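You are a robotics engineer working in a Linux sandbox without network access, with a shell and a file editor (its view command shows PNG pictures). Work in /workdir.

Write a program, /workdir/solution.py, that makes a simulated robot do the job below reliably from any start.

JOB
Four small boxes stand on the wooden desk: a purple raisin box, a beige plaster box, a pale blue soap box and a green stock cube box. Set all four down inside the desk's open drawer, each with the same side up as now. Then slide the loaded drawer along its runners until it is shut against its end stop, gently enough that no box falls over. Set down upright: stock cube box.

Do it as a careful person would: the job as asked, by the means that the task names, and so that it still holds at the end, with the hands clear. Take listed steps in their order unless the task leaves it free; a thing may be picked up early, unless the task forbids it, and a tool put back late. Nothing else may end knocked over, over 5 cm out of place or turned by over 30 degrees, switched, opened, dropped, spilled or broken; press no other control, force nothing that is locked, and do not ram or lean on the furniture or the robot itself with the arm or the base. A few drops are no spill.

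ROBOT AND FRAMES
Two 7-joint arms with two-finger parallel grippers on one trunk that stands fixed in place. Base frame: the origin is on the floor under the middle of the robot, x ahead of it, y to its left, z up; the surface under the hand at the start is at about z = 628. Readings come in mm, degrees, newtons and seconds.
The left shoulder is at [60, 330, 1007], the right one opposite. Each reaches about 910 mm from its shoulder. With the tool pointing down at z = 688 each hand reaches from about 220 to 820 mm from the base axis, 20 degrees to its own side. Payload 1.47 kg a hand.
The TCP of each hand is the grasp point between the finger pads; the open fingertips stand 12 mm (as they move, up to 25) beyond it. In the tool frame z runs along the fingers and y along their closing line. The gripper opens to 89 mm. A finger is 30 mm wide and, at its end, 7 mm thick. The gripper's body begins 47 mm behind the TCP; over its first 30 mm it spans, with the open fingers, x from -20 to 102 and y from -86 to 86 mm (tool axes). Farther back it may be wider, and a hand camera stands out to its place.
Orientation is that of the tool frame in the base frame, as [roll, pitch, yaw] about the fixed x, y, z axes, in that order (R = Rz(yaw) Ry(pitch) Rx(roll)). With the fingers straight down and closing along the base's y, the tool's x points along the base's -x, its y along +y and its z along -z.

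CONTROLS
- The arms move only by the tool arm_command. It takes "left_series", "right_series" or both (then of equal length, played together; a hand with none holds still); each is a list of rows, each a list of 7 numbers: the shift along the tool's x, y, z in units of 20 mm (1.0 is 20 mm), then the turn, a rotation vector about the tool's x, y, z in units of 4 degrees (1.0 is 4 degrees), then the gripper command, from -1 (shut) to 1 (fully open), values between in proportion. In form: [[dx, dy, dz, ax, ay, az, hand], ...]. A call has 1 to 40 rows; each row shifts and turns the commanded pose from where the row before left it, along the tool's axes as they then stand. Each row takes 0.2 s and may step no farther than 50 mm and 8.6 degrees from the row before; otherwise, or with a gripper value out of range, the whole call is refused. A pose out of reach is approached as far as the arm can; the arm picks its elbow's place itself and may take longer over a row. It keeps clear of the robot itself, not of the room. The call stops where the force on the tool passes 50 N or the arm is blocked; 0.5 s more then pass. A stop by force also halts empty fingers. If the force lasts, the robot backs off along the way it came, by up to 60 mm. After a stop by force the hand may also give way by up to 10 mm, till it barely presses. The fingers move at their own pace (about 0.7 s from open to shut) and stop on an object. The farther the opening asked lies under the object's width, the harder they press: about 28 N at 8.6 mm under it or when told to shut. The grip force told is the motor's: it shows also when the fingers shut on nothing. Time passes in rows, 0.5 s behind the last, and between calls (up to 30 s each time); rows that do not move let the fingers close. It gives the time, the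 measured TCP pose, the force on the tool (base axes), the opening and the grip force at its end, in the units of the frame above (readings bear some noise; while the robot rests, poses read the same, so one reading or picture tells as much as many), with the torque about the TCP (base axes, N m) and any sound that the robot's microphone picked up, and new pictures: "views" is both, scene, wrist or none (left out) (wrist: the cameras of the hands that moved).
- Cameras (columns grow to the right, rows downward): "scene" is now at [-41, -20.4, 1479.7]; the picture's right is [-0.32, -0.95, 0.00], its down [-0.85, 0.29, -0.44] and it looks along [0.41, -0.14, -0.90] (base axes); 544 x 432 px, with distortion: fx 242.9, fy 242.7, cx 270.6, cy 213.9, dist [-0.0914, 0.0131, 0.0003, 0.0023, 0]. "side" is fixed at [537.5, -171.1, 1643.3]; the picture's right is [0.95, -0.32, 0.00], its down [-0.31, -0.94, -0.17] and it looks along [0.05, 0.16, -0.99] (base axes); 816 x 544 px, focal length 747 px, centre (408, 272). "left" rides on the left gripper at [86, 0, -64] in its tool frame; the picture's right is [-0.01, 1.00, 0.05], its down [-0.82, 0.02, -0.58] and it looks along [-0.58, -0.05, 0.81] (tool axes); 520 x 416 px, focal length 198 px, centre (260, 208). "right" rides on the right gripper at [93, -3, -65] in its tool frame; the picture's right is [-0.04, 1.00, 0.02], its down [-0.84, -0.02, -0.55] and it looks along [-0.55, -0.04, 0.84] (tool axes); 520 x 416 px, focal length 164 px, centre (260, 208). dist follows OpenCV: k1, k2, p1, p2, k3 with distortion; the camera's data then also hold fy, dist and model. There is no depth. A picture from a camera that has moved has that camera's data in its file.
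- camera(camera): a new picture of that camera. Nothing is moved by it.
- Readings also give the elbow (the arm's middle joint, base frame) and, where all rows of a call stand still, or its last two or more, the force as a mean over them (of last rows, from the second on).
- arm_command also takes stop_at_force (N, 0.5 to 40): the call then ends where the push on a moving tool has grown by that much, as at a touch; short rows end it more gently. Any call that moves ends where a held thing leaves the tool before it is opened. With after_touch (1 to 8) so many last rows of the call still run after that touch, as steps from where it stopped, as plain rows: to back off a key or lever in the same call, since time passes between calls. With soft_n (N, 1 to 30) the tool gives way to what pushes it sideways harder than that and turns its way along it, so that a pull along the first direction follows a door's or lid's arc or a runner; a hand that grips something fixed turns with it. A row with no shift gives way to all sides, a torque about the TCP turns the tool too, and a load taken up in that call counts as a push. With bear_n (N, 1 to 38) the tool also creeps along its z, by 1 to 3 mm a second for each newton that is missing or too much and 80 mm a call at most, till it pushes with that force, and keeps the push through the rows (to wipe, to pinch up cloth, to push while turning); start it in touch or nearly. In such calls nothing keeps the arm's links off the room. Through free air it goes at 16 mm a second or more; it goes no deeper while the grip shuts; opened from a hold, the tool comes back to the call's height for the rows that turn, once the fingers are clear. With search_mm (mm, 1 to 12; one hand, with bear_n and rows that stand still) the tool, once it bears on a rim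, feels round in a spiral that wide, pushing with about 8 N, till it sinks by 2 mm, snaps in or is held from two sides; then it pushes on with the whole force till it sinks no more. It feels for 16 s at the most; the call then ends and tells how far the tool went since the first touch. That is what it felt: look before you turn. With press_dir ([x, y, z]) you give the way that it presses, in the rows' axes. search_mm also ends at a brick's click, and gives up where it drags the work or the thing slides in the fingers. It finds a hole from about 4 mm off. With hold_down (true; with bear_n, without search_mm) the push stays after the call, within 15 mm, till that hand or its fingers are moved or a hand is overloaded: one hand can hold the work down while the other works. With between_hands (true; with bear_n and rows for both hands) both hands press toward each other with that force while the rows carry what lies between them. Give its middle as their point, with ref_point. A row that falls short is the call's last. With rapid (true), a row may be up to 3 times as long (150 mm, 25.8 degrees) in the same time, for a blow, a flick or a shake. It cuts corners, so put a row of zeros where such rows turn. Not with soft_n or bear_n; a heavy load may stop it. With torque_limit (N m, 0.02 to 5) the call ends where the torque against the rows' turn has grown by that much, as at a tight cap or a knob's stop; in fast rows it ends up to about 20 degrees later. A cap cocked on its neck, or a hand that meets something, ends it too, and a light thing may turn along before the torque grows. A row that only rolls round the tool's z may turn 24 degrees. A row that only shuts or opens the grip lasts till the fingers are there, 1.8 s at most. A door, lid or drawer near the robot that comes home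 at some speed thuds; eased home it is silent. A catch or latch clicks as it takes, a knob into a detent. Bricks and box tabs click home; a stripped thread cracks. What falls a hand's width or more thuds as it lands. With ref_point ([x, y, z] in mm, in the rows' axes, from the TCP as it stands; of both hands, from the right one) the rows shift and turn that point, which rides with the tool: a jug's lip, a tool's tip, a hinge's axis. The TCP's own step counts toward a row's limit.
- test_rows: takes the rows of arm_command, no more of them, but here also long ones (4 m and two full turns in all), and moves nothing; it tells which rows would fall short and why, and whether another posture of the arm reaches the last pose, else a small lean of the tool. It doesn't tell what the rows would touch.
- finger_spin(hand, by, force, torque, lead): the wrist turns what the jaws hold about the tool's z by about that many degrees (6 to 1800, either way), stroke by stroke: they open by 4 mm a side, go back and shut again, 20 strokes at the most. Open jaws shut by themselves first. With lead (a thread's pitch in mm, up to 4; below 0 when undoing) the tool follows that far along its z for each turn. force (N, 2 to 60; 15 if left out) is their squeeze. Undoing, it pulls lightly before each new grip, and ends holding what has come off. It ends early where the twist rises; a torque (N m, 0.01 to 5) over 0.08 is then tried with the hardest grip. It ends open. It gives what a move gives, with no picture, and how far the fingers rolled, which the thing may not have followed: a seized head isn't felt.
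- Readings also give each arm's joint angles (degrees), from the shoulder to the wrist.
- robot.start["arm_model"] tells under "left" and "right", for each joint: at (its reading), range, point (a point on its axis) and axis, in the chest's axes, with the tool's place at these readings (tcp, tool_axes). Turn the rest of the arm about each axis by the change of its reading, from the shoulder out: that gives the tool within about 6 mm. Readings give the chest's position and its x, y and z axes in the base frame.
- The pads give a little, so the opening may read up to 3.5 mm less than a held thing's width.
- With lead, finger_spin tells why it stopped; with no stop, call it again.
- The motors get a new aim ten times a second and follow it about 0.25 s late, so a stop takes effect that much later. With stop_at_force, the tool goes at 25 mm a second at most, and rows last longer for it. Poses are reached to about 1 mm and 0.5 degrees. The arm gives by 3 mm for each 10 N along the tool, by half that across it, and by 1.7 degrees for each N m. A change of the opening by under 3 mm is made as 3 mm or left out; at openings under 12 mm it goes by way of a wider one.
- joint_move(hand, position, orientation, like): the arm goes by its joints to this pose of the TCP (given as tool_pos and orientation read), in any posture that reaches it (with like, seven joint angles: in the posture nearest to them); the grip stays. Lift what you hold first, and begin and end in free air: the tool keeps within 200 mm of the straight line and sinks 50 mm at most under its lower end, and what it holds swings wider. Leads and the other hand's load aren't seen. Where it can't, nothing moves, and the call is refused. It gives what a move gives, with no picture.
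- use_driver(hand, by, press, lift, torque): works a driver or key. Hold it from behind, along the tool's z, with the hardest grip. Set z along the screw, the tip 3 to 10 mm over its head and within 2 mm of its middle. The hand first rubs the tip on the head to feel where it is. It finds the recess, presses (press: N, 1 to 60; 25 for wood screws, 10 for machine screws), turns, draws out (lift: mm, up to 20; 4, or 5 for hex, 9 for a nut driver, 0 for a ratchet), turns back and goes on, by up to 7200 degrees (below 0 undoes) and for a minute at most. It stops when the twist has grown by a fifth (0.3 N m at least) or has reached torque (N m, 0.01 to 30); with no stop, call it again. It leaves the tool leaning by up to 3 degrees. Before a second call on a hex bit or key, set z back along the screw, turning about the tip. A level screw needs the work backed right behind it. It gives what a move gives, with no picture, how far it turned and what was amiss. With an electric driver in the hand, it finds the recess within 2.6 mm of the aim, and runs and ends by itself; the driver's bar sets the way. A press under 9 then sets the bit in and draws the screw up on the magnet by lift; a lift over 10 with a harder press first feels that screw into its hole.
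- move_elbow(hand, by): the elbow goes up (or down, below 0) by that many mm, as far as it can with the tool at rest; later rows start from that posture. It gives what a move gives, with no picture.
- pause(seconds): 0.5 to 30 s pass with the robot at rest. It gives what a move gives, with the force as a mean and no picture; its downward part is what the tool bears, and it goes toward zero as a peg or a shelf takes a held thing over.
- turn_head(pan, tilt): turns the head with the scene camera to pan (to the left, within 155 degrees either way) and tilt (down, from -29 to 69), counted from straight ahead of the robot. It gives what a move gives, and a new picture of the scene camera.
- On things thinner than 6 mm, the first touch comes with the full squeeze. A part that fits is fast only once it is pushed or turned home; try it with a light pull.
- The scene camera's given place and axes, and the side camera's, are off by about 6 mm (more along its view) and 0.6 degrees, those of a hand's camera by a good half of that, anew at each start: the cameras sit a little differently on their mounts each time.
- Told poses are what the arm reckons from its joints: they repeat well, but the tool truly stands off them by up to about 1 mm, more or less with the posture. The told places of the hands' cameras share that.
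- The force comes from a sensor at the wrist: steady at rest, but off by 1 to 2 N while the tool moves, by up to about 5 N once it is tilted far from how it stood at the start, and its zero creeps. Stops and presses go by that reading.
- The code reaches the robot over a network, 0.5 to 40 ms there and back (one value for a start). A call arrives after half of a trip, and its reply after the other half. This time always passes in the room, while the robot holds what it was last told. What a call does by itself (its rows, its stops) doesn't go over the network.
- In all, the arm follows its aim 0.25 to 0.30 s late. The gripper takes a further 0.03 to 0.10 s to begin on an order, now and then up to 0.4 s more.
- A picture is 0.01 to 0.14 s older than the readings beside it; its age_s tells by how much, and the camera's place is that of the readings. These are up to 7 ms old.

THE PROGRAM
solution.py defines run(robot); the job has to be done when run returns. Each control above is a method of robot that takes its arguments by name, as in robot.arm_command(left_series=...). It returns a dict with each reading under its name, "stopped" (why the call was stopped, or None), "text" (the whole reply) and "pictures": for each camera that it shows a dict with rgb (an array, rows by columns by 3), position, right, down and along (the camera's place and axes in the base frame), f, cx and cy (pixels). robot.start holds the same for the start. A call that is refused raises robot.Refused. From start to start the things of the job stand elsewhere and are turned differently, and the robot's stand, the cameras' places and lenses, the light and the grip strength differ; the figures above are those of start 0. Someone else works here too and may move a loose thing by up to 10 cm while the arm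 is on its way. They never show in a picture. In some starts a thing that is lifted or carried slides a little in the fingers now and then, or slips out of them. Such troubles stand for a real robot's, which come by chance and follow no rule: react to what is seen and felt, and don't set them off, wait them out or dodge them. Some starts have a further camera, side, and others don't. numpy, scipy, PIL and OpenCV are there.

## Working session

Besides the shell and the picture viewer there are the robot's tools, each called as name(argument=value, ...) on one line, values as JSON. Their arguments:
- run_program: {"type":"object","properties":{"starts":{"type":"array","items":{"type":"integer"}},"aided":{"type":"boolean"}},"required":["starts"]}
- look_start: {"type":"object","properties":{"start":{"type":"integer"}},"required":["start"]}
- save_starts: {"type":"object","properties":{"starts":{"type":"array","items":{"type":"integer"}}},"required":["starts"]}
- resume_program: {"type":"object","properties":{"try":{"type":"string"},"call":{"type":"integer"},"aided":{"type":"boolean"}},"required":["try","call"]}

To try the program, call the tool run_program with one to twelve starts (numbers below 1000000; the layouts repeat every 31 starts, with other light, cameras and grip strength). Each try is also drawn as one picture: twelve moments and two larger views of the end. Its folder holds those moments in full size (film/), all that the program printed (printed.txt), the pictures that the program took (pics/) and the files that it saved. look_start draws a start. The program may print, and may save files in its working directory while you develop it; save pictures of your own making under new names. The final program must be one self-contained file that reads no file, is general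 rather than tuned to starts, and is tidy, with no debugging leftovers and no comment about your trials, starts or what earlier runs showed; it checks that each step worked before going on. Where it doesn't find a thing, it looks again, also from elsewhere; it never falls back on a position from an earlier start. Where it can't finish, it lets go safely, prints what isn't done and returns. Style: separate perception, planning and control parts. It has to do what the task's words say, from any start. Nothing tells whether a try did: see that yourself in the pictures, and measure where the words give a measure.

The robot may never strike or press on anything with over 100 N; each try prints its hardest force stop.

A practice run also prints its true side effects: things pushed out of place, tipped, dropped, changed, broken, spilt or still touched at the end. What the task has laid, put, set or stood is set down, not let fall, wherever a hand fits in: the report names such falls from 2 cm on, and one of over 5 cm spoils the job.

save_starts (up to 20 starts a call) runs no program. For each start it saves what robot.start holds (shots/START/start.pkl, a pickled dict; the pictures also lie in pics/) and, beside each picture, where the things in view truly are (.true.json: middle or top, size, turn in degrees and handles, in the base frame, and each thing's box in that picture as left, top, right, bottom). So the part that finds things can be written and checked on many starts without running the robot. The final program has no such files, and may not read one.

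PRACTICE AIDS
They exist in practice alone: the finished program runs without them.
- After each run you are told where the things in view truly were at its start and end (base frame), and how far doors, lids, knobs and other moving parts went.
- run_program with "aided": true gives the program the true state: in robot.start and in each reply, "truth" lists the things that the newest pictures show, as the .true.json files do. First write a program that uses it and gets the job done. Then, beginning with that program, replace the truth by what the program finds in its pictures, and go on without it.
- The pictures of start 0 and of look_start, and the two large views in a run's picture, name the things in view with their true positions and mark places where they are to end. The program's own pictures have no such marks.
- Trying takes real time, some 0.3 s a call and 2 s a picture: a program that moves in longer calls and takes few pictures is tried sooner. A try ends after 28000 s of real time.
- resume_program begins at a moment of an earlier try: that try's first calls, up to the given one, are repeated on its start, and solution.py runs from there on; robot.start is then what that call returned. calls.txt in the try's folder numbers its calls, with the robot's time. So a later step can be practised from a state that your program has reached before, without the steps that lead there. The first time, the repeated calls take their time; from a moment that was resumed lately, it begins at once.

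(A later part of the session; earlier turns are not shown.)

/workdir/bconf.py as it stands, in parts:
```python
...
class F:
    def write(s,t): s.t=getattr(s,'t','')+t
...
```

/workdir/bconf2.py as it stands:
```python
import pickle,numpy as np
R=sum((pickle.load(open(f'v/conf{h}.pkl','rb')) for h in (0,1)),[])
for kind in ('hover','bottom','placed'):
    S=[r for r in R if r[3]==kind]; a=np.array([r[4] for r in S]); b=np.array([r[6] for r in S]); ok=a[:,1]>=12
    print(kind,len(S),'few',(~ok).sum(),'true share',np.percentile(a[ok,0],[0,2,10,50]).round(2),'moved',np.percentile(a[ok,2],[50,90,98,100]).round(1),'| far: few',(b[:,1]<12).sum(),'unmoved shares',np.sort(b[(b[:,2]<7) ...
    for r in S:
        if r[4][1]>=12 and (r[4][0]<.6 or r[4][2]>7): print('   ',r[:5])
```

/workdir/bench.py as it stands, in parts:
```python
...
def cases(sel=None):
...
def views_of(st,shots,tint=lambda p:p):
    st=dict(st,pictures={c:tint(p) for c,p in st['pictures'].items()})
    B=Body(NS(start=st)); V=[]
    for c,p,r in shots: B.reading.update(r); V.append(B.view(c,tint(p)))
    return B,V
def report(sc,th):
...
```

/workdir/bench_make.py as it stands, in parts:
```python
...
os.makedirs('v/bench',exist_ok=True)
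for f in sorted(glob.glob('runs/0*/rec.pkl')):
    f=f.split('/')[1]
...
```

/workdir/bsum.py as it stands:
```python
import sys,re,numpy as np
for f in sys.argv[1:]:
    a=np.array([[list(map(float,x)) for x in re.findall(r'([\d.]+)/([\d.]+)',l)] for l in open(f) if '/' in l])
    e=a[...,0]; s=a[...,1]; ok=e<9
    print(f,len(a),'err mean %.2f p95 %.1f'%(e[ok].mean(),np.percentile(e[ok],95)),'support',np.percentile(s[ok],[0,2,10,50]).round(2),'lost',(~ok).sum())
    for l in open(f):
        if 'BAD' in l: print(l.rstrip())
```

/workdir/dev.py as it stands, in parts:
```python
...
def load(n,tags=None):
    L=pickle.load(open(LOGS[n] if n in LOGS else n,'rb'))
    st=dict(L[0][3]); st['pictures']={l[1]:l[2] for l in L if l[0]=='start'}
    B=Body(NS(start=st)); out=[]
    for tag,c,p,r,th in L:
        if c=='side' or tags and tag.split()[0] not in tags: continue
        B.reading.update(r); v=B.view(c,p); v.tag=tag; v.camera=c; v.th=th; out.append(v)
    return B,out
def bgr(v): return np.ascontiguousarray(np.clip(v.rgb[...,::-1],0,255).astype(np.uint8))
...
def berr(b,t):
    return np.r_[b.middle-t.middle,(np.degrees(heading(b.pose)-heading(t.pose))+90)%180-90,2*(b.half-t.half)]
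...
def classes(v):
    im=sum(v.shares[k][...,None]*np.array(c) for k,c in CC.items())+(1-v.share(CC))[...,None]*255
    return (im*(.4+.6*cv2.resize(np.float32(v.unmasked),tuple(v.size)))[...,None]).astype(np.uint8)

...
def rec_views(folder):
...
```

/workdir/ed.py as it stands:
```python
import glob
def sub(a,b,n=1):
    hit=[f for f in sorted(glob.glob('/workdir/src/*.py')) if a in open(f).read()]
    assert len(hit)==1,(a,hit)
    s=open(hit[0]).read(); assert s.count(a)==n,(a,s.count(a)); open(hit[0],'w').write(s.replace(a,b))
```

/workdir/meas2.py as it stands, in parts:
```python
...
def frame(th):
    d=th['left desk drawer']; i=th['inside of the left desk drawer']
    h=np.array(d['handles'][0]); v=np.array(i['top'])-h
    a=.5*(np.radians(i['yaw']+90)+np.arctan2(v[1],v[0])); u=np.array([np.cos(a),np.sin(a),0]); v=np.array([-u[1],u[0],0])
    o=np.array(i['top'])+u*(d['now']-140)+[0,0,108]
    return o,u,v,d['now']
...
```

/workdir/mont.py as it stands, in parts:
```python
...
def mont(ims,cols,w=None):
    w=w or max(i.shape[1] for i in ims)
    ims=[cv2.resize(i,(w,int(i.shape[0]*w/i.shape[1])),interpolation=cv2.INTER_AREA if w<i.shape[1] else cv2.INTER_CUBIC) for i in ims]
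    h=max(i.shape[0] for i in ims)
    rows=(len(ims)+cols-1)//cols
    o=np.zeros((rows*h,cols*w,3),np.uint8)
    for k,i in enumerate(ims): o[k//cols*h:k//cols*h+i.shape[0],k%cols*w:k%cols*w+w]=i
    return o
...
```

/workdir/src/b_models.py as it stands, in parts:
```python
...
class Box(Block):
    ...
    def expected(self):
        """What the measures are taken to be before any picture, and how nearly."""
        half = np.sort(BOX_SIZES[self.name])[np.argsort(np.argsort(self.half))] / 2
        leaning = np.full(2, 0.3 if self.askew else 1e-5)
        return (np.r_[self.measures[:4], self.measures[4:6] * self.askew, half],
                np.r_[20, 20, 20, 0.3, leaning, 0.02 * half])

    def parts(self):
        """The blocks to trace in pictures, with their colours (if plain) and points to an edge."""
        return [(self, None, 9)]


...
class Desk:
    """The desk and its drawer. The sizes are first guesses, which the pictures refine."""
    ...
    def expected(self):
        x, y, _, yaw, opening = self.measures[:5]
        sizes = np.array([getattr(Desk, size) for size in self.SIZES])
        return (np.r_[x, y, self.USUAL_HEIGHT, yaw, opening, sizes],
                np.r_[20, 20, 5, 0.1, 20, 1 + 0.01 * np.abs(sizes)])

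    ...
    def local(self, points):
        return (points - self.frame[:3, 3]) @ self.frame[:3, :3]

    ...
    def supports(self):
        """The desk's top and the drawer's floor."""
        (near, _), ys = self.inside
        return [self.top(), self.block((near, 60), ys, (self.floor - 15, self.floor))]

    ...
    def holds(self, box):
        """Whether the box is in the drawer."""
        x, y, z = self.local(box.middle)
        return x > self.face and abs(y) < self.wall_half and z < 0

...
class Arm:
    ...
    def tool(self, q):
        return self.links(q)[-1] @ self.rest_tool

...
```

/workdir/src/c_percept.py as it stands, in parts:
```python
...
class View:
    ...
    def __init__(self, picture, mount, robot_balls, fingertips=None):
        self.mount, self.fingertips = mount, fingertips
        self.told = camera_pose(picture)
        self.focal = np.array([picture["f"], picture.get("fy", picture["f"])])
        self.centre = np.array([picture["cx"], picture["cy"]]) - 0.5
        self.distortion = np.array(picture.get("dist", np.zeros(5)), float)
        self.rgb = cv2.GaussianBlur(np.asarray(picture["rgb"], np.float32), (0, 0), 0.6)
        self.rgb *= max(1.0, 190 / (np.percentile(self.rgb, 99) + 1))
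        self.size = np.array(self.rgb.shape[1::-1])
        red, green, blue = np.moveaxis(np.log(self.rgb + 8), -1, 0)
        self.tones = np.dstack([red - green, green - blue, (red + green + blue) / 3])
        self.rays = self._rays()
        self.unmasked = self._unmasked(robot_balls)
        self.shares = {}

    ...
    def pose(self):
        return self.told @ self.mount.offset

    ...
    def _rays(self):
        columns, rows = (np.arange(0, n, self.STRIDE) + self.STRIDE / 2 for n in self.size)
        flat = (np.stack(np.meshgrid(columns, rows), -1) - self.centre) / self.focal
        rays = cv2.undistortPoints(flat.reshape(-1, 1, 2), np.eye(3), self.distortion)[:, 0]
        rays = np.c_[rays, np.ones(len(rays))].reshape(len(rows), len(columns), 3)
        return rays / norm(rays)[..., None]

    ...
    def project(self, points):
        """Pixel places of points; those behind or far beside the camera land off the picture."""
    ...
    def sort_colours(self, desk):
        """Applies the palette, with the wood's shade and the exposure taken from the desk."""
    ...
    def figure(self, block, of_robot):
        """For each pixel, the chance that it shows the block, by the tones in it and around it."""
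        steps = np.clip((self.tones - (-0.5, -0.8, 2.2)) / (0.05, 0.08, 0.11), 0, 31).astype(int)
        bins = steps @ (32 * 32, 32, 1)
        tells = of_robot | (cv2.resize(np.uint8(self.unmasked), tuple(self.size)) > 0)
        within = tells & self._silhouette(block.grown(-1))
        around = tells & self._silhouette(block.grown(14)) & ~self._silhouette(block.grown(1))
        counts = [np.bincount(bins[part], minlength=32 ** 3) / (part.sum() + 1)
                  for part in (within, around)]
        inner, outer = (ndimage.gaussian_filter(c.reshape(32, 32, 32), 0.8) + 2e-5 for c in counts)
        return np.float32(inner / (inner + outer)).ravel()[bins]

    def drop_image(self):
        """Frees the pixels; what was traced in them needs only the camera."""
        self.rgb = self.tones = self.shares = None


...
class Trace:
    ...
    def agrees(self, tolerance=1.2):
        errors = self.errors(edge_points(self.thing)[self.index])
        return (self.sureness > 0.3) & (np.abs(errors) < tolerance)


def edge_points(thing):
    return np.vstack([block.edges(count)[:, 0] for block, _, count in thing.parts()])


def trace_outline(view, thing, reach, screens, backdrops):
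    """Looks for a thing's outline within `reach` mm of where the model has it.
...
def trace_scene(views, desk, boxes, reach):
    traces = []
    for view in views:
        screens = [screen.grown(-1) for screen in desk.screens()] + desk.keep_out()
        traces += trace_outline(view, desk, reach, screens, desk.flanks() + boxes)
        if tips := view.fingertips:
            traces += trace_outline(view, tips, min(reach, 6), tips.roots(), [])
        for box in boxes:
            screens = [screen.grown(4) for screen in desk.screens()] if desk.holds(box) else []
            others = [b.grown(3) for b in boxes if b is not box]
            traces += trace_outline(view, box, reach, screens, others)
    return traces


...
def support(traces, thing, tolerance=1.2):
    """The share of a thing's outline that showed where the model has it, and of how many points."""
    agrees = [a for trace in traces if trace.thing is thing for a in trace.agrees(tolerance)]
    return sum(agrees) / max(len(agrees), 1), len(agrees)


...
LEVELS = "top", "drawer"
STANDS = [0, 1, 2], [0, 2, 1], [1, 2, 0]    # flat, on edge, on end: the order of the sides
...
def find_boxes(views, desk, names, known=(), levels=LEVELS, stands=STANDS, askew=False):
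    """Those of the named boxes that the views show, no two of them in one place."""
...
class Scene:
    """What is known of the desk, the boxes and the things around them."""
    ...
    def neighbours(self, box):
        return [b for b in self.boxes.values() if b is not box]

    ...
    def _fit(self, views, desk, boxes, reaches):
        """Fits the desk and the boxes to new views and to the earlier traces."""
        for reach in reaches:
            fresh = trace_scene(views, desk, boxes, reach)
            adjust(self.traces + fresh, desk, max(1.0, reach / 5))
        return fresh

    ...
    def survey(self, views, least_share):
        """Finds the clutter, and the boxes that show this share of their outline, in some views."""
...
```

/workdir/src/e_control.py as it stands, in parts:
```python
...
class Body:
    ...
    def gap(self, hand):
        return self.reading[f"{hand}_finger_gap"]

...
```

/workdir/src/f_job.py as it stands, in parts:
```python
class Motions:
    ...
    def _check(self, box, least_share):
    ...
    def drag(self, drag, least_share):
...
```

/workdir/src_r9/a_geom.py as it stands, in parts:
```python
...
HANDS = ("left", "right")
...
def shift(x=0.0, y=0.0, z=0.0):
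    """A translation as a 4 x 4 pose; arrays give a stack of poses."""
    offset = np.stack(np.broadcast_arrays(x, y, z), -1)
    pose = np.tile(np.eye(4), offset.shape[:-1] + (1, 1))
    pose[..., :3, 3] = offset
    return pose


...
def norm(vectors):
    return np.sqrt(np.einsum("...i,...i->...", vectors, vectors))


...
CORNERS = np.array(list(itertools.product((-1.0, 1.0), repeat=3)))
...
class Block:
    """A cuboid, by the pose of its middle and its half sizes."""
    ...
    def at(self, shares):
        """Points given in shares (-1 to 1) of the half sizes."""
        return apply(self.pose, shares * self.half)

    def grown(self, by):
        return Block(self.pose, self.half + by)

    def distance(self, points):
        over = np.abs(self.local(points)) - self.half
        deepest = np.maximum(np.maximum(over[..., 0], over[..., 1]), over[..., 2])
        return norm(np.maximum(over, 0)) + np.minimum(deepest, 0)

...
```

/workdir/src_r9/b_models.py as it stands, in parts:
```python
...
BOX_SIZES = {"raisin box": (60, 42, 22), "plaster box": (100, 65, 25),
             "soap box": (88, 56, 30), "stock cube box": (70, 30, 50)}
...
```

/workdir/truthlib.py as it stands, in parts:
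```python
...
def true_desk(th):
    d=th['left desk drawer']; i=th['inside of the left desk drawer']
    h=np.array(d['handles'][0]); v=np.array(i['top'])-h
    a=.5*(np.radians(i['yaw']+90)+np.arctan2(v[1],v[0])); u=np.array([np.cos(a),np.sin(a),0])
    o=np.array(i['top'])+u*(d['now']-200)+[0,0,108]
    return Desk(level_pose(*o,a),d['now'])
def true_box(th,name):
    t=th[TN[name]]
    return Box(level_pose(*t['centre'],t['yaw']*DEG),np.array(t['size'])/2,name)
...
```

```bash
cd /workdir && python - <<'P'
from ed import sub
sub('0.75 - 0.25 * self.approaches[name]','0.95 - 0.25 * self.approaches[name]')
sub('self._check(box, least_share / 3)','self._check(box, least_share - 0.1)')
sub('self._check(place.box, 0.5)','self._check(place.box, 0.7)')
sub('self.motions.drag(drag, 0.3)','self.motions.drag(drag)')
sub('''    def drag(self, drag, least_share):''','''    def drag(self, drag):''')
sub('drag.reach, least_share)','drag.reach, 0.55)')
sub('if share > 0.7 or count < 12]','if share > 0.78 or count < 12]')
P
cat > blater.py <<'P'
from bench import *
half=int(sys.argv[1]); sel=sys.argv[2:]
for i,f in enumerate(sorted(glob.glob('runs/0*/rec.pkl'))):
    f=f.split('/')[1]
    if sel and not any(s in f for s in sel) or not sel and i%2!=half: continue
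    L=open(f'runs/{f}/say.txt').read().split('\n')
    ends=sorted({int(l.split()[1][1:-1]) for l in L if ' found ' in l})[1:4]
    if not ends or '136' in f: continue
    B,vs=rec_views(f); vs=(v for v in vs if v.camera in HANDS); V=list(itertools.islice(vs,3))
    t=true_desk(V[-1].th); sc=Scene(); sc.desk=Desk(t.frame,t.opening); DEV.pop('f',0); sc.survey(V,.7); W=[]
    for v in vs:
        W=(W+[v])[-6:] if B.tool(v.camera)[2,3]>t.frame[2,3]+20 and B.gap(v.camera)>87 and (not W or v.n-W[-1].n<8) else [v]
        if v.n in ends:
            W=[w for w in W if all(norm(np.subtract(w.th[n]['centre'],v.th[n]['centre']))<3 for n in TN.values())] 
            sc.boxes={}; sc.set_down=set(); t0=time.time()
            if sel: DEV.update(f=sys.stdout,job=NS(body=NS(reading={'t':0})),n=v.n)
            sc.survey(W,.74); o=f'{f} #{v.n} {len(W)}v {time.time()-t0:.0f}s '
            for n in TN:
                x=v.th[TN[n]]; b=sc.boxes.get(n) or next((d for d in sc.doubtful if d.name==n),None)
                o+=f"| {n[:3]} {'in' if sc.desk.local(np.array(x['centre']))[2]<0 else 'on'} t{x['tilt']:.0f} "+(f"e{norm(b.middle-x['centre']):.0f} s{support(sc.traces,b)[0]:.2f} {'A'*b.askew} up{np.degrees(np.arccos(b.pose[2,:3]@b.up)):.0f} " if b else 'NONE ')
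            print(o,flush=True)
        if v.n>=ends[-1]: break
P
export OMP_NUM_THREADS=1 OPENBLAS_NUM_THREADS=1; (python blater.py 0 & python blater.py 1; wait)
```

```text
008_start121 #47 6v 4s | rai on t0 e1 s0.97  up0 | pla in t0 e2 s0.86  up0 | soa on t0 e1 s1.00  up0 | sto on t0 e1 s0.99  up0 
008_start121 #80 6v 4s | rai on t0 e0 s0.93  up0 | pla in t0 e3 s0.84  up0 | soa in t0 e1 s0.95  up0 | sto on t0 e1 s0.96  up0 
008_start108 #50 6v 9s | rai on t0 e1 s0.99  up0 | pla in t50 e1 s0.92 A up50 | soa on t0 e1 s0.98  up0 | sto on t0 e1 s1.00  up0 
008_start121 #137 6v 11s | rai on t0 e0 s0.96  up0 | pla in t0 e2 s0.77  up0 | soa in t0 e1 s0.96  up0 | sto in t90 e1 s0.96  up90 
008_start108 #86 6v 12s | rai on t0 e1 s0.98  up0 | pla in t50 e8 s0.00 A up57 | soa on t0 e1 s0.99  up0 | sto in t90 e1 s0.97  up90 
009_start137 #94 3v 5s | rai on t0 e1 s0.98  up0 | pla in t0 e10 s0.83 A up15 | soa in t0 e2 s0.86  up0 | sto in t0 e1 s0.90  up0 
008_start108 #122 6v 14s | rai in t0 e1 s0.91  up0 | pla in t50 e7 s0.00 A up57 | soa on t0 e1 s0.98  up0 | sto in t90 e1 s0.97  up90 
009_start139 #45 6v 4s | rai on t0 e1 s0.95  up0 | pla on t0 e1 s0.96  up0 | soa on t0 e1 s0.98  up0 | sto on t0 e0 s0.97  up0 
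009_start138 #90 3v 2s | rai in t0 e1 s0.97  up0 | pla on t0 e2 s0.99  up0 | soa in t0 e1 s0.98  up0 | sto in t0 e1 s0.91  up0 
009_start138 #108 3v 2s | rai in t0 e1 s0.98  up0 | pla on t0 e1 s0.86  up0 | soa in t0 e1 s0.95  up0 | sto in t0 e1 s0.89  up0 
009_start139 #88 3v 6s | rai on t0 e2 s0.93  up0 | pla in t0 e2 s0.00 A up86 | soa on t0 e1 s0.95  up0 | sto on t0 e0 s0.89  up0 
009_start142 #88 6v 4s | rai on t0 e0 s0.96  up0 | pla in t0 e1 s0.81  up0 | soa in t0 e1 s0.85  up0 | sto on t0 e1 s0.93  up0 
009_start148 #55 3v 2s | rai in t0 e0 s0.91  up0 | pla on t0 e1 s0.97  up0 | soa on t0 e1 s0.98  up0 | sto on t0 e1 s1.00  up0 
009_start139 #151 6v 15s | rai in t0 e1 s0.90  up0 | pla in t0 e1 s0.81  up0 | soa on t0 e0 s0.92  up0 | sto in t0 e1 s0.95  up0 
009_start141 #37 1v 0s | rai on t0 NONE | pla on t0 NONE | soa on t0 NONE | sto on t0 NONE 
009_start141 #91 6v 12s | rai on t0 e1 s0.94  up0 | pla in t0 e4 s0.00  up0 | soa on t0 e1 s0.99  up0 | sto on t0 e1 s0.98  up0 
009_start141 #115 6v 12s | rai on t0 e1 s0.94  up0 | pla in t0 e4 s0.00  up0 | soa on t0 e0 s0.98  up0 | sto on t0 e1 s0.96  up0 
009_start143 #45 6v 3s | rai on t0 e0 s1.00  up0 | pla on t0 e1 s0.99  up0 | soa on t0 e1 s1.00  up0 | sto on t0 e1 s0.98  up0 
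009_start145 #44 6v 4s | rai on t0 e1 s0.93  up0 | pla on t0 e1 s0.87  up0 | soa on t0 e1 s0.98  up0 | sto on t0 e1 s0.94  up0 
009_start154 #93 3v 3s | rai in t0 e2 s0.84  up0 | pla on t0 e1 s0.84  up0 | soa in t0 e2 s0.86  up0 | sto in t0 e2 s0.94  up0 
```

```bash
cd /workdir && cat > t35.py <<'P'
from bench import *
M=[]
for a in sys.argv[1:]:
    f,end,name=a.split(':'); end=int(end); name=[k for k in TN if k.startswith(name)][0]
    B,vs=rec_views(f); vs=(v for v in vs if v.camera in HANDS); V=list(itertools.islice(vs,3))
    t=true_desk(V[-1].th); sc=Scene(); sc.desk=Desk(t.frame,t.opening); sc.survey(V,.7); W=[]
    for v in vs:
        W=(W+[v])[-3:]
        if v.n==end: break
    bx={n:true_box(v.th,n) for n in TN}; b=bx[name]
    for v in W: v.sort_colours(sc.desk)
    tr=sc._fit(W,sc.desk,list(bx.values()),(8,5,3)); print(a,support(tr,b),berr(b,true_box(v.th,name)))
    for v in W:
        p=v.project(b.at(CORNERS)); c=p.mean(0); r=max(np.abs(p-c).max()*1.4,25); z=125/r
        A=np.float32([[z,0,125-z*c[0]],[0,z,125-z*c[1]]])
        im,cl=(cv2.warpAffine(x,A,(250,250),flags=cv2.INTER_CUBIC) for x in (bgr(v),classes(v)))
        for t in tr:
            if t.view is v and t.thing is b:
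                for q,e,ok,s in zip(v.project(edge_points(b)[t.index]),t.pixels,t.agrees(),t.sureness):
                    P=lambda q:tuple((z*(q-c)+125).astype(int).tolist())
                    if not ok and s>.3: cv2.line(im,P(q),P(e),(255,0,255))
                    cv2.circle(im,P(q),1,(0,255,0) if ok else (0,0,255),-1)
        cv2.putText(im,a,(4,14),0,.45,(0,255,255),1); M+=[im,cl]
cv2.imwrite('v/a.png',mont(M,6))
P
python t35.py 009_start137:94:pla 009_start139:88:pla 009_start141:91:pla 008_start121:80:pla
```

```text
009_start137:94:pla (np.float64(0.6979166666666666), 96) [ 0.1 -1.8  0.5  0.8 -4.8 -0.3 -0.2]
009_start139:88:pla (np.float64(0.6551724137931034), 87) [ 1.   0.1  0.5  0.1  0.2 -1.3 -0.1]
009_start141:91:pla (np.float64(0.5964912280701754), 57) [ 1.  -3.5 -1.8 -1.  -0.4 -1.1 -0.1]
008_start121:80:pla (np.float64(0.927710843373494), 83) [-2.7  2.6  0.5  0.3  1.3 -0.  -0.1]
```

View /workdir/v/a.png

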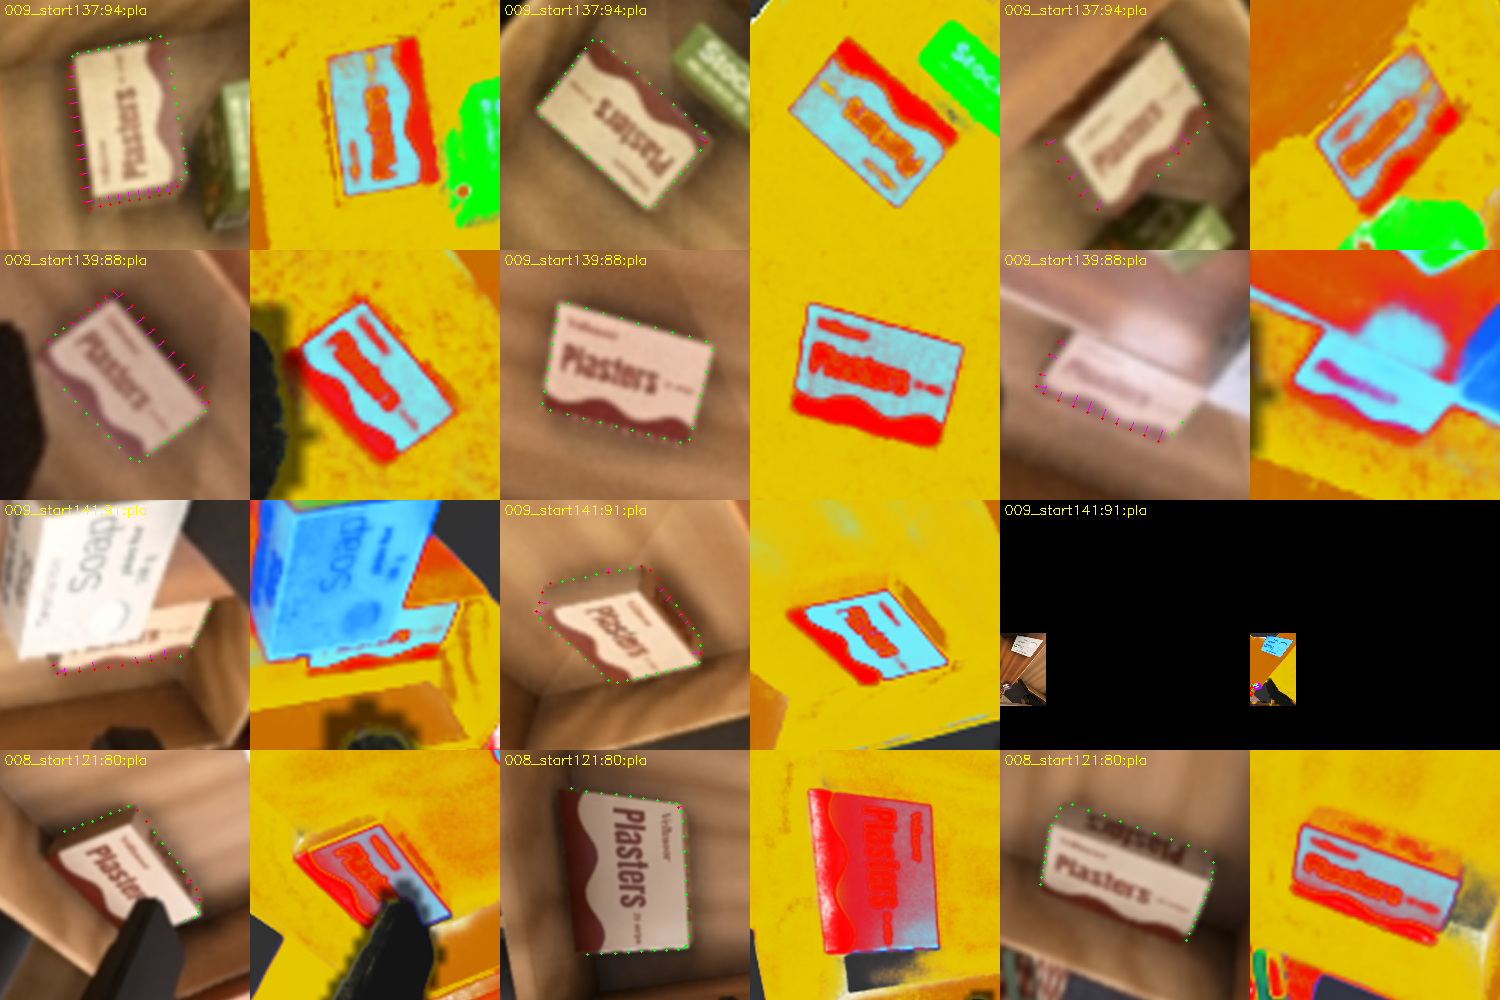

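```bash
cd /workdir && python - <<'P'
from ed import sub
sub('''        return [(self, None, 9)]
''','''        top = Block(self.pose @ shift(z=self.half[2]), self.half * (1, 1, 1e-3))
        return [(self, None, 9), (top, None, 9)]
''')
sub('''            traces += trace_outline(view, box, reach, screens, others)''','''            traces += trace_outline(view, box, reach, screens + [box.grown(-1)], others)''')
sub('''    agrees = [a for trace in traces if trace.thing is thing for a in trace.agrees(tolerance)]
    return sum(agrees) / max(len(agrees), 1), len(agrees)
''','''    plan = thing.local(edge_points(thing))[:, :2].round(3)
    spots = np.unique(plan, axis=0, return_inverse=True)[1].ravel()
    seen = sought = 0
    for trace in (trace for trace in traces if trace.thing is thing):
        seen += len(set(spots[trace.index[trace.agrees(tolerance)]]))
        sought += len(set(spots[trace.index]))
    return seen / max(sought, 1), sought
''')
sub('''    """The share of a thing's outline that showed where the model has it, and of how many points."""
''','''    """The share of a thing's outline that showed where the model has it, and of how many spots.

    Points above each other make one spot, as the foot of a shaded side may not show at all.
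    """
''')
sub('''        steps = np.clip((self.tones - (-0.5, -0.8, 2.2)) / (0.05, 0.08, 0.11), 0, 31).astype(int)
        bins = steps @ (32 * 32, 32, 1)
''','')
sub('np.bincount(bins[part]','np.bincount(self.bins[part]')
sub('.ravel()[bins]','.ravel()[self.bins]')
sub('''        self.rays = self._rays()
''','''        steps = np.clip((self.tones - (-0.5, -0.8, 2.2)) / (0.05, 0.08, 0.11), 0, 31).astype(int)
        self.bins = steps @ (32 * 32, 32, 1)
        self.rays = self._rays()
''')
sub('self.rgb = self.tones = self.shares = None','self.rgb = self.tones = self.bins = self.shares = None')
P
export OMP_NUM_THREADS=1 OPENBLAS_NUM_THREADS=1; (python blater.py 0 & python blater.py 1; wait) | sed 's/ up0//g; s/ t0//g; s/00._start//';(python bench.py 0 > v/b0.txt 2>&1 &  python bench.py 1 > v/b1.txt 2>&1; wait); python bsum.py v/b0.txt v/b1.txt; (python bconf.py 0 & python bconf.py 1; wait); python bconf2.py
```

```text
121 #47 6v 3s | rai on e1 s0.97  | pla in e1 s1.00  | soa on e1 s1.00  | sto on e1 s0.99  
108 #50 6v 7s | rai on e1 s0.99  | pla in t50 e2 s0.85 A up50 | soa on e1 s1.00  | sto on e1 s0.97  
121 #80 6v 3s | rai on e1 s0.95  | pla in e1 s0.99  | soa in e1 s0.99  | sto on e1 s0.97  
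121 #137 6v 4s | rai on e1 s0.98  | pla in e1 s0.98  | soa in e1 s0.99  | sto in t90 e1 s0.98  up90 
137 #94 3v 2s | rai on e1 s1.00  | pla in e1 s0.96  | soa in e1 s0.97  | sto in e1 s1.00  
108 #86 6v 10s | rai on e0 s0.97  | pla in t50 e7 s0.00 A up57 | soa on e1 s0.99  | sto in t90 e1 s0.98  up90 
139 #45 6v 3s | rai on e0 s0.97  | pla on e1 s0.98  | soa on e1 s0.99  | sto on e1 s0.99  
139 #88 3v 2s | rai on e1 s0.97  | pla in e1 s0.89  | soa on e1 s1.00  | sto on e1 s0.98  
108 #122 6v 11s | rai in e1 s0.98  | pla in t50 e7 s0.00 A up57 | soa on e1 s0.99  | sto in t90 e1 s1.00  up90 
139 #151 6v 4s | rai in e1 s0.99  | pla in e1 s0.91  | soa on e0 s0.98  | sto in e1 s0.98  
141 #37 1v 0s | rai on NONE | pla on NONE | soa on NONE | sto on NONE 
138 #90 3v 2s | rai in e1 s1.00  | pla on e1 s0.99  | soa in e1 s0.99  | sto in e1 s0.94  
141 #91 6v 3s | rai on e1 s0.97  | pla in e1 s0.91  | soa on e1 s1.00  | sto on e1 s1.00  
138 #108 3v 2s | rai in e1 s0.97  | pla on e1 s0.99  | soa in e1 s0.98  | sto in e1 s0.96  
141 #115 6v 4s | rai on e1 s0.95  | pla in e1 s0.92  | soa on e1 s0.99  | sto on e1 s0.99  
142 #88 6v 3s | rai on e1 s0.99  | pla in e1 s0.93  | soa in e0 s0.98  | sto on e1 s0.99  
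143 #45 6v 3s | rai on e0 s1.00  | pla on e1 s0.99  | soa on e1 s1.00  | sto on e1 s0.99  
148 #55 3v 2s | rai in e0 s0.97  | pla on e1 s1.00  | soa on e1 s0.99  | sto on e1 s1.00  
145 #44 6v 3s | rai on e0 s1.00  | pla on e1 s0.98  | soa on e1 s1.00  | sto on e0 s0.96  
154 #93 3v 2s | rai in e2 s0.96  | pla on e1 s0.96  | soa in e2 s0.99  | sto in e2 s1.00  
v/b0.txt 42 err mean 1.55 p95 2.5 support [0.88 0.92 0.95 0.99] lost 0
v/b1.txt 42 err mean 1.58 p95 2.6 support [0.86 0.91 0.95 0.99] lost 0
hover 124 few 0 true share [0.89 0.92 1.   1.  ] moved [2.4 3.9 5.1 5.2] | far: few 0 unmoved shares [0.45 0.45 0.46 0.5  0.5  0.55 0.73 0.76]
bottom 105 few 0 true share [0.68 0.79 0.94 1.  ] moved [2.6 4.3 5.1 5.9] | far: few 0 unmoved shares [0.47 0.47 0.48 0.58 0.62 0.63 0.67 0.93]
placed 92 few 0 true share [0.95 1.   1.   1.  ] moved [2.7 4.5 5.7 8.6] | far: few 2 unmoved shares [0.34 0.42 0.45 0.47 0.47 0.5  0.63 0.72]
    ('007_start93', 37, 'stock cube box', 'placed', [1.0, 38.0, 8.6])
```

```bash
cd /workdir && cat > bwrong.py <<'P'
from bench import *
half=int(sys.argv[1]); R={}
for i,(k,st,shots,th) in enumerate(cases()):
    if i%2!=half: continue
    B,V=views_of(st,shots); sc=Scene(); t=true_desk(th); sc.desk=Desk(t.frame,t.opening); sc.survey(V,.7)
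    for n,b in sc.boxes.items():
        oth=sc.neighbours(b); sizes=np.sort(BOX_SIZES[n])[::-1]/2
        for s in STANDS:
            if abs(sizes[s][2]-b.half[2])<2: continue
            f=find_boxes(V,sc.desk,[n],oth,['top'],[s])
            if f: R.setdefault(n,[]).append(round(support(sc._fit(V,sc.desk,oth+f,(8,5,3)),f[0])[0],2))
        # the box is not there at all: anything else taken for it?
        for lv in LEVELS:
            f=find_boxes(V,sc.desk,[n],list(sc.boxes.values()),[lv])
            if f: s,c=support(sc._fit(V,sc.desk,list(sc.boxes.values())+f,(8,5,3)),f[0]); R.setdefault('ghost',[]).append((round(s,2),c,k,n[:3],sc.desk.local(f[0].middle).round().tolist()))
for n,v in R.items(): print(n,len(v),sorted(v)[-5:])
P
export OMP_NUM_THREADS=1 OPENBLAS_NUM_THREADS=1; (python bwrong.py 0 & python bwrong.py 1; wait)
```

```text
raisin box 42 [0.7, 0.73, 0.74, 0.77, 0.78]
plaster box 42 [0.51, 0.52, 0.59, 0.63, 0.71]
ghost 11 [(0.38, 26, '14', 'pla', [486.0, 293.0, 33.0]), (0.38, 32, '99', 'pla', [433.0, 313.0, 12.0]), (0.47, 34, 'L14', 'pla', [468.0, 293.0, 33.0]), (0.47, 34, 'L14', 'soa', [463.0, 296.0, 28.0]), (0.58, 31, 'L19', 'pla', [358.0, 294.0, 33.0])]
soap box 42 [0.57, 0.58, 0.62, 0.71, 0.84]
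stock cube box 42 [0.7, 0.7, 0.71, 0.73, 0.75]
raisin box 42 [0.75, 0.76, 0.77, 0.82, 0.89]
plaster box 42 [0.56, 0.57, 0.57, 0.59, 0.65]
ghost 18 [(0.31, 52, 'L17', 'pla', [56.0, 207.0, 33.0]), (0.36, 61, '94', 'soa', [129.0, -122.0, 44.0]), (0.4, 25, '98', 'rai', [137.0, 306.0, 11.0]), (0.56, 57, '148', 'soa', [374.0, 297.0, 28.0]), (0.86, 35, 'L24', 'pla', [356.0, 295.0, 32.0])]
soap box 42 [0.55, 0.58, 0.58, 0.58, 0.75]
stock cube box 42 [0.67, 0.68, 0.69, 0.7, 0.71]
```

```bash
cd /workdir && python - <<'P'
from ed import sub
sub('''                share = support(traces, box)[0] - 0.08 * askew
''','''                share = support(traces, box)[0] - self._oddness(box)
''')
sub('''    def _recognise(self, views, box):''','''    def _oddness(self, box):
        """What is held against a fit for leaning, for an odd size, or for standing on nothing."""
        off_size = np.abs(box.half - box.expected()[0][6:]) - 0.05 * box.half - 0.7
        afloat = min(surface.distance(box.at(-Z)[0]) for surface in self.desk.supports()) > 5
        return 0.1 * off_size.clip(0).sum() + (0.08 if box.askew else afloat)

    def _recognise(self, views, box):''')
P
sed -i 's/,f\[0\])\[0\],2))/,f[0])[0]-sc._oddness(f[0]),2))/; s/round(s,2),c,k/round(s-sc._oddness(f[0]),2),c,k/' bwrong.py
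export OMP_NUM_THREADS=1 OPENBLAS_NUM_THREADS=1; (python bwrong.py 0 & python bwrong.py 1; wait) | sed 's/np.float64//g'
```

```text
raisin box 42 [(0.7), (0.73), (0.74), (0.77), (0.78)]
plaster box 42 [(0.51), (0.52), (0.59), (0.63), (0.71)]
ghost 11 [((-0.53), 34, 'L14', 'soa', [463.0, 296.0, 28.0]), ((-0.42), 31, 'L19', 'pla', [358.0, 294.0, 33.0]), ((0.22), 49, '121', 'pla', [53.0, 161.0, 50.0]), ((0.28), 57, '95', 'soa', [305.0, -169.0, 28.0]), ((0.37), 51, '95', 'pla', [310.0, -162.0, 32.0])]
soap box 42 [(0.57), (0.58), (0.62), (0.71), (0.84)]
stock cube box 42 [(0.7), (0.7), (0.71), (0.73), (0.75)]
raisin box 42 [(0.75), (0.76), (0.77), (0.82), (0.89)]
plaster box 42 [(0.56), (0.57), (0.57), (0.59), (0.65)]
ghost 18 [((0.19), 31, '102', 'soa', [289.0, -147.0, 44.0]), ((0.29), 49, '96', 'soa', [356.0, -196.0, 28.0]), ((0.3), 40, '96', 'pla', [353.0, -190.0, 33.0]), ((0.31), 52, 'L17', 'pla', [56.0, 207.0, 33.0]), ((0.36), 61, '94', 'soa', [129.0, -122.0, 44.0])]
soap box 42 [(0.55), (0.58), (0.58), (0.58), (0.75)]
stock cube box 42 [(0.67), (0.68), (0.69), (0.7), (0.71)]
```

```bash
cd /workdir && python - <<'P'
s=open('bwrong.py').read()
s=s.replace("if f: R.setdefault(n,[]).append(round(support(sc._fit(V,sc.desk,oth+f,(8,5,3)),f[0])[0]-sc._oddness(f[0]),2))","""if f:
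                tr=sc._fit(V,sc.desk,oth+f,(8,5,3)); s,c=support(tr,f[0])
                if s>.72: print(k,n,round(s,2),c,2*f[0].half,sc.desk.local(f[0].middle)-sc.desk.local(b.middle),[round(support([t],f[0])[0],2) for t in tr if t.thing is f[0]],'all %.2f'%np.concatenate([t.agrees() for t in tr if t.thing is f[0]]).mean(),'true %.2f'%np.concatenate([t.agrees() for t in sc.traces if t.thing is b]).mean())""").replace("for lv in LEVELS","for lv in ()")
open('bwrong2.py','w').write(s)
P
export OMP_NUM_THREADS=1 OPENBLAS_NUM_THREADS=1; (python bwrong2.py 0 & python bwrong2.py 1; wait) | sed 's/np.float64//g'
```

```text
103 raisin box 0.78 82 [58.8 21.9 39.8] [-10.5   3.6   8.4] [0.75, 1.0, 0.61] all 0.58 true 0.93
99 stock cube box 0.72 69 [70.7 49.6 29.9] [  4.4   0.2 -10. ] [0.79, 0.91, 0.6] all 0.62 true 0.95
121 stock cube box 0.75 76 [52.6 30.  70.2] [-6.2 -2.6 10.1] [0.61, 0.89] all 0.64 true 0.93
137 raisin box 0.74 84 [59.9 22.2 41.8] [-2.1  0.3  9.9] [0.75, 0.64, 0.82] all 0.47 true 0.96
137 raisin box 0.73 84 [42.6 21.6 58.5] [-10.6   6.8  18.2] [0.89, 0.57, 0.71] all 0.42 true 0.96
139 raisin box 0.77 57 [58.8 22.5 42.7] [ 6.1 -3.6 10.4] [0.79, 0.76] all 0.61 true 0.94
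139 stock cube box 0.73 75 [72.5 47.9 29.6] [  0.8  -1.  -10. ] [0.86, 0.61] all 0.62 true 0.92
154 soap box 0.84 79 [83.  30.6 57.4] [-0.9 11.9 13.8] [0.76, 0.92, 0.89] all 0.60 true 0.94
154 stock cube box 0.75 56 [50.9 29.8 69.7] [ 4.   5.3 10.1] [0.82, 0.68] all 0.58 true 0.95
100 raisin box 0.77 56 [41.5 22.3 59.9] [-0.4 -9.8 18.9] [0.75, 0.79] all 0.57 true 0.95
108 raisin box 0.75 56 [58.  22.5 42.7] [ 6.  -2.9 10.5] [0.79, 0.71] all 0.63 true 1.00
142 stock cube box 0.77 70 [50.9 28.7 70.5] [-4.3 -3.9 10.6] [0.59, 1.0, 0.89] all 0.63 true 0.94
148 raisin box 0.82 56 [58.5 22.1 41.7] [ 5.  -3.5  9.7] [0.86, 0.79] all 0.63 true 0.90
L0 soap box 0.75 71 [87.2 29.7 55. ] [ 0.7  1.6 12.3] [0.86, 0.27, 0.89] all 0.55 true 0.94
L24 raisin box 0.89 56 [58.5 22.2 41.6] [ 5.6 -3.   9.6] [0.89, 0.89] all 0.72 true 0.90
L3 raisin box 0.76 82 [58.2 22.2 40.7] [-7.3 -5.8  9.3] [0.67, 0.92, 0.69] all 0.53 true 0.89
```

```bash
cd /workdir && cat > bwrong3.py <<'P'
from bench import *
half=int(sys.argv[1]); R=[]
def m(tr,b):
    T=[t for t in tr if t.thing is b]; a=np.concatenate([t.agrees() for t in T]); i=np.concatenate([t.index for t in T])
    return a[i>=108].mean(),a[i<108].mean(),support(tr,b)[0]
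def do(k,V,sc):
    for n,b in sc.boxes.items():
        if b.askew: continue
        oth=sc.neighbours(b); sizes=np.sort(BOX_SIZES[n])[::-1]/2; lv=LEVELS[int(sc.desk.holds(b))]
        for s in STANDS:
            f=find_boxes(V,sc.desk,[n],oth,[lv],[s])
            if f: tr=sc._fit(V,sc.desk,oth+f,(8,5,3)); R.append((k,n,lv,cdist(b.at(CORNERS),f[0].at(CORNERS)).min(1).max()<6,m(tr,f[0])))
for i,(k,st,shots,th) in enumerate(cases()):
    if i%2!=half: continue
    B,V=views_of(st,shots); sc=Scene(); t=true_desk(th); sc.desk=Desk(t.frame,t.opening); sc.survey(V,.7); do(k,V,sc)
    if k[0]=='L': continue
    f=glob.glob(f'runs/00[6-9]_start{k}')[0].split('/')[1]; L=[l for l in open(f'runs/{f}/say.txt') if l.count('/')==4 and ' err ' in l]
    if len(L)<2: continue
    end=int(L[-1].split()[1][1:-1]); B2,vs=rec_views(f); W=[]
    for v in vs:
        v.mount=B.mounts[v.camera]; W=(W+[v])[-3:]
        if v.n==end: break
    sc.boxes={}; sc.survey(W,.5); print(k,report(sc,v.th)[1]) if report(sc,v.th)[0] else 0; do(k,W,sc)
pickle.dump(R,open(f'v/wr{half}.pkl','wb'))
P
export OMP_NUM_THREADS=1 OPENBLAS_NUM_THREADS=1; (python bwrong3.py 0 & python bwrong3.py 1; wait) 2>&1 | tail; python - <<'P'
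import pickle,numpy as np
R=sum((pickle.load(open(f'/workdir/v/wr{h}.pkl','rb')) for h in (0,1)),[])
for nm,w in (('lid',(1,0,0)),('sil',(0,1,0)),('either',(0,0,1)),('all',(.4,.6,0)),('.6/.4',(.6,.4,0)),('lid+either',(.5,0,.5))):
    o=f'{nm:10s}'
    for lv in ('top','drawer'):
        t=np.array([r[4] for r in R if r[2]==lv and r[3]])@w; f=np.array([r[4] for r in R if r[2]==lv and not r[3]])@w
        o+=f' | {lv} true({len(t)}) {np.nanpercentile(t,[0,2,10]).round(2)} wrong {np.nanpercentile(f,[90,98,100]).round(2)}'
    print(o)
P
```

```text
97 rai  1.7/0.97 pla  1.3/0.99 soa  1.8/1.00 sto 15.7/1.00 clutter 1 false 0 miss 336 desk 0.6
141 rai 15.7/0.97 pla  2.1/0.86 soa  1.5/0.99 sto  2.6/0.97 clutter 1 false 0 miss 240 desk 4.0
lid        | top true(174) [0.69 0.73 0.82] wrong [0.5  0.64 0.71] | drawer true(106) [0.85 0.87 0.92] wrong [0.53 0.65 0.74]
sil        | top true(174) [0.79 0.81 0.87] wrong [0.57 0.68 0.8 ] | drawer true(106) [0.51 0.64 0.73] wrong [0.6  0.71 0.71]
either     | top true(174) [0.9  0.93 0.96] wrong [0.68 0.76 0.89] | drawer true(106) [0.75 0.88 0.94] wrong [0.65 0.74 0.82]
all        | top true(174) [0.79 0.85 0.88] wrong [0.53 0.63 0.7 ] | drawer true(106) [0.65 0.75 0.82] wrong [0.57 0.63 0.7 ]
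.6/.4      | top true(174) [0.78 0.82 0.86] wrong [0.52 0.63 0.67] | drawer true(106) [0.72 0.8  0.87] wrong [0.55 0.62 0.7 ]
lid+either | top true(174) [0.83 0.86 0.9 ] wrong [0.57 0.67 0.73] | drawer true(106) [0.8  0.9  0.94] wrong [0.59 0.68 0.77]
```

```bash
cd /workdir && python - <<'P'
from ed import sub
sub('''    plan = thing.local(edge_points(thing))[:, :2].round(3)
    spots = np.unique(plan, axis=0, return_inverse=True)[1].ravel()
    seen = sought = 0
    for trace in (trace for trace in traces if trace.thing is thing):
        seen += len(set(spots[trace.index[trace.agrees(tolerance)]]))
        sought += len(set(spots[trace.index]))
    return seen / max(sought, 1), sought
''','''    agrees = [a for trace in traces if trace.thing is thing for a in trace.agrees(tolerance)]
    return sum(agrees) / max(len(agrees), 1), len(agrees)
''')
sub('''    """The share of a thing's outline that showed where the model has it, and of how many spots.

    Points above each other make one spot, as the foot of a shaded side may not show at all.
    """
''','''    """The share of a thing's outline that showed where the model has it, and of how many points."""
''')
sub('return [(self, None, 9), (top, None, 9)]','return [(self, None, 6), (top, None, 11)]')
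sub('np.ceil(2.5 / (apart','np.ceil(2.0 / (apart')
sub('0.74 - 0.08 * round_','0.73 - 0.07 * round_')
sub('if share > 0.78 or count < 12]','if share > 0.72 or count < 12]')
P
export OMP_NUM_THREADS=1 OPENBLAS_NUM_THREADS=1; (python blater.py 0 & python blater.py 1; wait) | sed 's/ up0//g; s/ t0//g; s/00._start//' | grep -E 's0\.[0-7]|A| e[3-9]' ;(python bench.py 0,4 > v/b0.txt 2>&1 &  python bench.py 5,6 > v/b1.txt 2>&1; wait); python bsum.py v/b0.txt v/b1.txt; (python bconf.py 0 & python bconf.py 1; wait); python bconf2.py
```

```text
108 #50 6v 7s | rai on e1 s0.96  | pla in t50 e2 s0.00 A up50 | soa on e1 s0.93  | sto on e1 s0.92  
108 #86 6v 10s | rai on e0 s0.95  | pla in t50 e7 s0.00 A up38 | soa on e1 s0.90  | sto in t90 e1 s0.96  up90 
108 #122 6v 12s | rai in e1 s0.96  | pla in t50 e6 s0.00 A up36 | soa on e1 s0.88  | sto in t90 e1 s0.93  up90 
139 #88 3v 6s | rai on e1 s0.95  | pla in e1 s0.78  | soa on e1 s0.93  | sto on e1 s0.92  
141 #91 6v 11s | rai on e1 s0.91  | pla in e1 s0.77  | soa on e1 s0.97  | sto on e1 s0.92  
141 #115 6v 13s | rai on e0 s0.92  | pla in e1 s0.76  | soa on e1 s0.96  | sto on e1 s0.90  
v/b0.txt 84 err mean 1.59 p95 2.5 support [0.74 0.81 0.86 0.92] lost 0
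v/b1.txt 84 err mean 1.59 p95 2.4 support [0.74 0.82 0.86 0.92] lost 0
hover 124 few 0 true share [0.85 0.85 0.86 1.  ] moved [2.5 3.9 5.  5.3] | far: few 0 unmoved shares [0.32 0.32 0.34 0.34 0.38 0.43 0.44 0.55]
bottom 105 few 0 true share [0.78 0.79 0.85 0.99] moved [2.6 4.3 5.  6.1] | far: few 0 unmoved shares [0.35 0.36 0.38 0.44 0.5  0.52 0.57 0.66]
placed 92 few 0 true share [0.85 0.88 0.95 1.  ] moved [2.8 4.4 5.8 8.2] | far: few 1 unmoved shares [0.19 0.23 0.34 0.35 0.37 0.41 0.47 0.68]
    ('007_start93', 37, 'stock cube box', 'placed', [0.86, 80.0, 8.2])
```

```bash
cd /workdir && python - <<'P'
from ed import sub
sub('if share > 0.72 or count < 12]','if share > 0.62 or count < 12]')
sub('''            sure = known + [box for share, box in best.values() if share > 0.8]
            names = [name for name, (share, _) in best.items() if share <= 0.8
''','''            enough, reaches = (0.7, (12, 10, 8, 6, 4, 3)) if askew else (0.8, (8, 5, 3))
            sure = known + [box for share, box in best.values() if share > enough]
            names = [name for name, (share, _) in best.items() if share <= enough
''')
sub('sure + found, (8, 5, 3))','sure + found, reaches)')
P
export OMP_NUM_THREADS=1 OPENBLAS_NUM_THREADS=1; python blater.py 0 108 | grep -E "plaster|start" | cut -c1-200
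```

```text
[0 #50] found plaster box False 0.38 212 [-108.7 -187.6  -92.7] [100.  66.  25.] 0
[0 #50] found plaster box False 0.37 217 [-108.5 -187.8  -92.4] [100.  66.  25.] 0
[0 #50] found plaster box False 0.19 313 [-115.4 -182.6  -74.3] [99.8 25.  65.3] 0
[0 #50] found plaster box False 0.17 304 [-110.3 -178.6  -59.7] [65.6 25.1 98.7] 0
[0 #50] found plaster box True 0.73 274 [-110.7 -174.7  -62. ] [ 64.9  24.8 100.7] 40
008_start108 #50 6v 8s | rai on t0 e1 s0.97  up0 | pla in t50 e2 s0.00 A up50 | soa on t0 e1 s0.92  up0 | sto on t0 e1 s0.92  up0 
[0 #86] found plaster box False 0.23 317 [-108.3 -159.5  -56.3] [ 64.3  25.2 104.9] 0
[0 #86] found plaster box False -0.84 31 [ 93.2 311.8  32.5] [100.  25.  65.] 0
[0 #86] found plaster box False -0.65 20 [ 93.  303.8  50. ] [65.2 25.  99.9] 0
[0 #86] found plaster box False 0.24 211 [-118.5 -192.2  -96.8] [100.1  64.6  25. ] 0
[0 #86] found plaster box False 0.28 310 [-122.4 -194.   -77.4] [100.3  25.1  64.7] 0
[0 #86] found plaster box False 0.23 312 [-109.5 -162.1  -58.8] [ 64.1  25.1 101.5] 0
[0 #86] found plaster box True 0.79 243 [-109.9 -174.6  -61.1] [ 64.6  25.2 101.3] 38
[0 #86] side plaster box [ 0. -1.  0.] [([0, 1, 0], 0.0), ([0, 1, 0], -0.08), ([0, -1, 0], 0.24), ([0, -1, 0], -0.16)]
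008_start108 #86 6v 11s | rai on t0 e0 s0.95  up0 | pla in t50 e2 s0.88 A up52 | soa on t0 e1 s0.90  up0 | sto in t90 e1 s0.97  up90 
[0 #122] found plaster box False 0.21 346 [-110.3 -160.6  -58. ] [ 62.4  25.1 102.4] 0
[0 #122] found plaster box False -0.75 48 [ 92.  305.4  32.5] [100.4  25.   65. ] 0
[0 #122] found plaster box False -0.62 24 [ 93.3 304.   50. ] [ 65.  25. 100.] 0
[0 #122] found plaster box False 0.31 210 [-109.8 -192.7  -96.7] [100.   66.5  25.1] 0
[0 #122] found plaster box False 0.23 325 [-123.6 -187.7  -76.9] [99.6 25.  64.9] 0
[0 #122] found plaster box False 0.25 346 [-108.9 -160.9  -56.1] [ 64.1  25.1 105.9] 0
[0 #122] found plaster box True 0.62 273 [-111.  -170.7  -57.3] [ 25.   64.1 100.4] 36
008_start108 #122 6v 12s | rai in t0 e1 s0.96  up0 | pla in t50 e6 s0.00 A up77 | soa on t0 e1 s0.88  up0 | sto in t90 e1 s0.93  up90 
```

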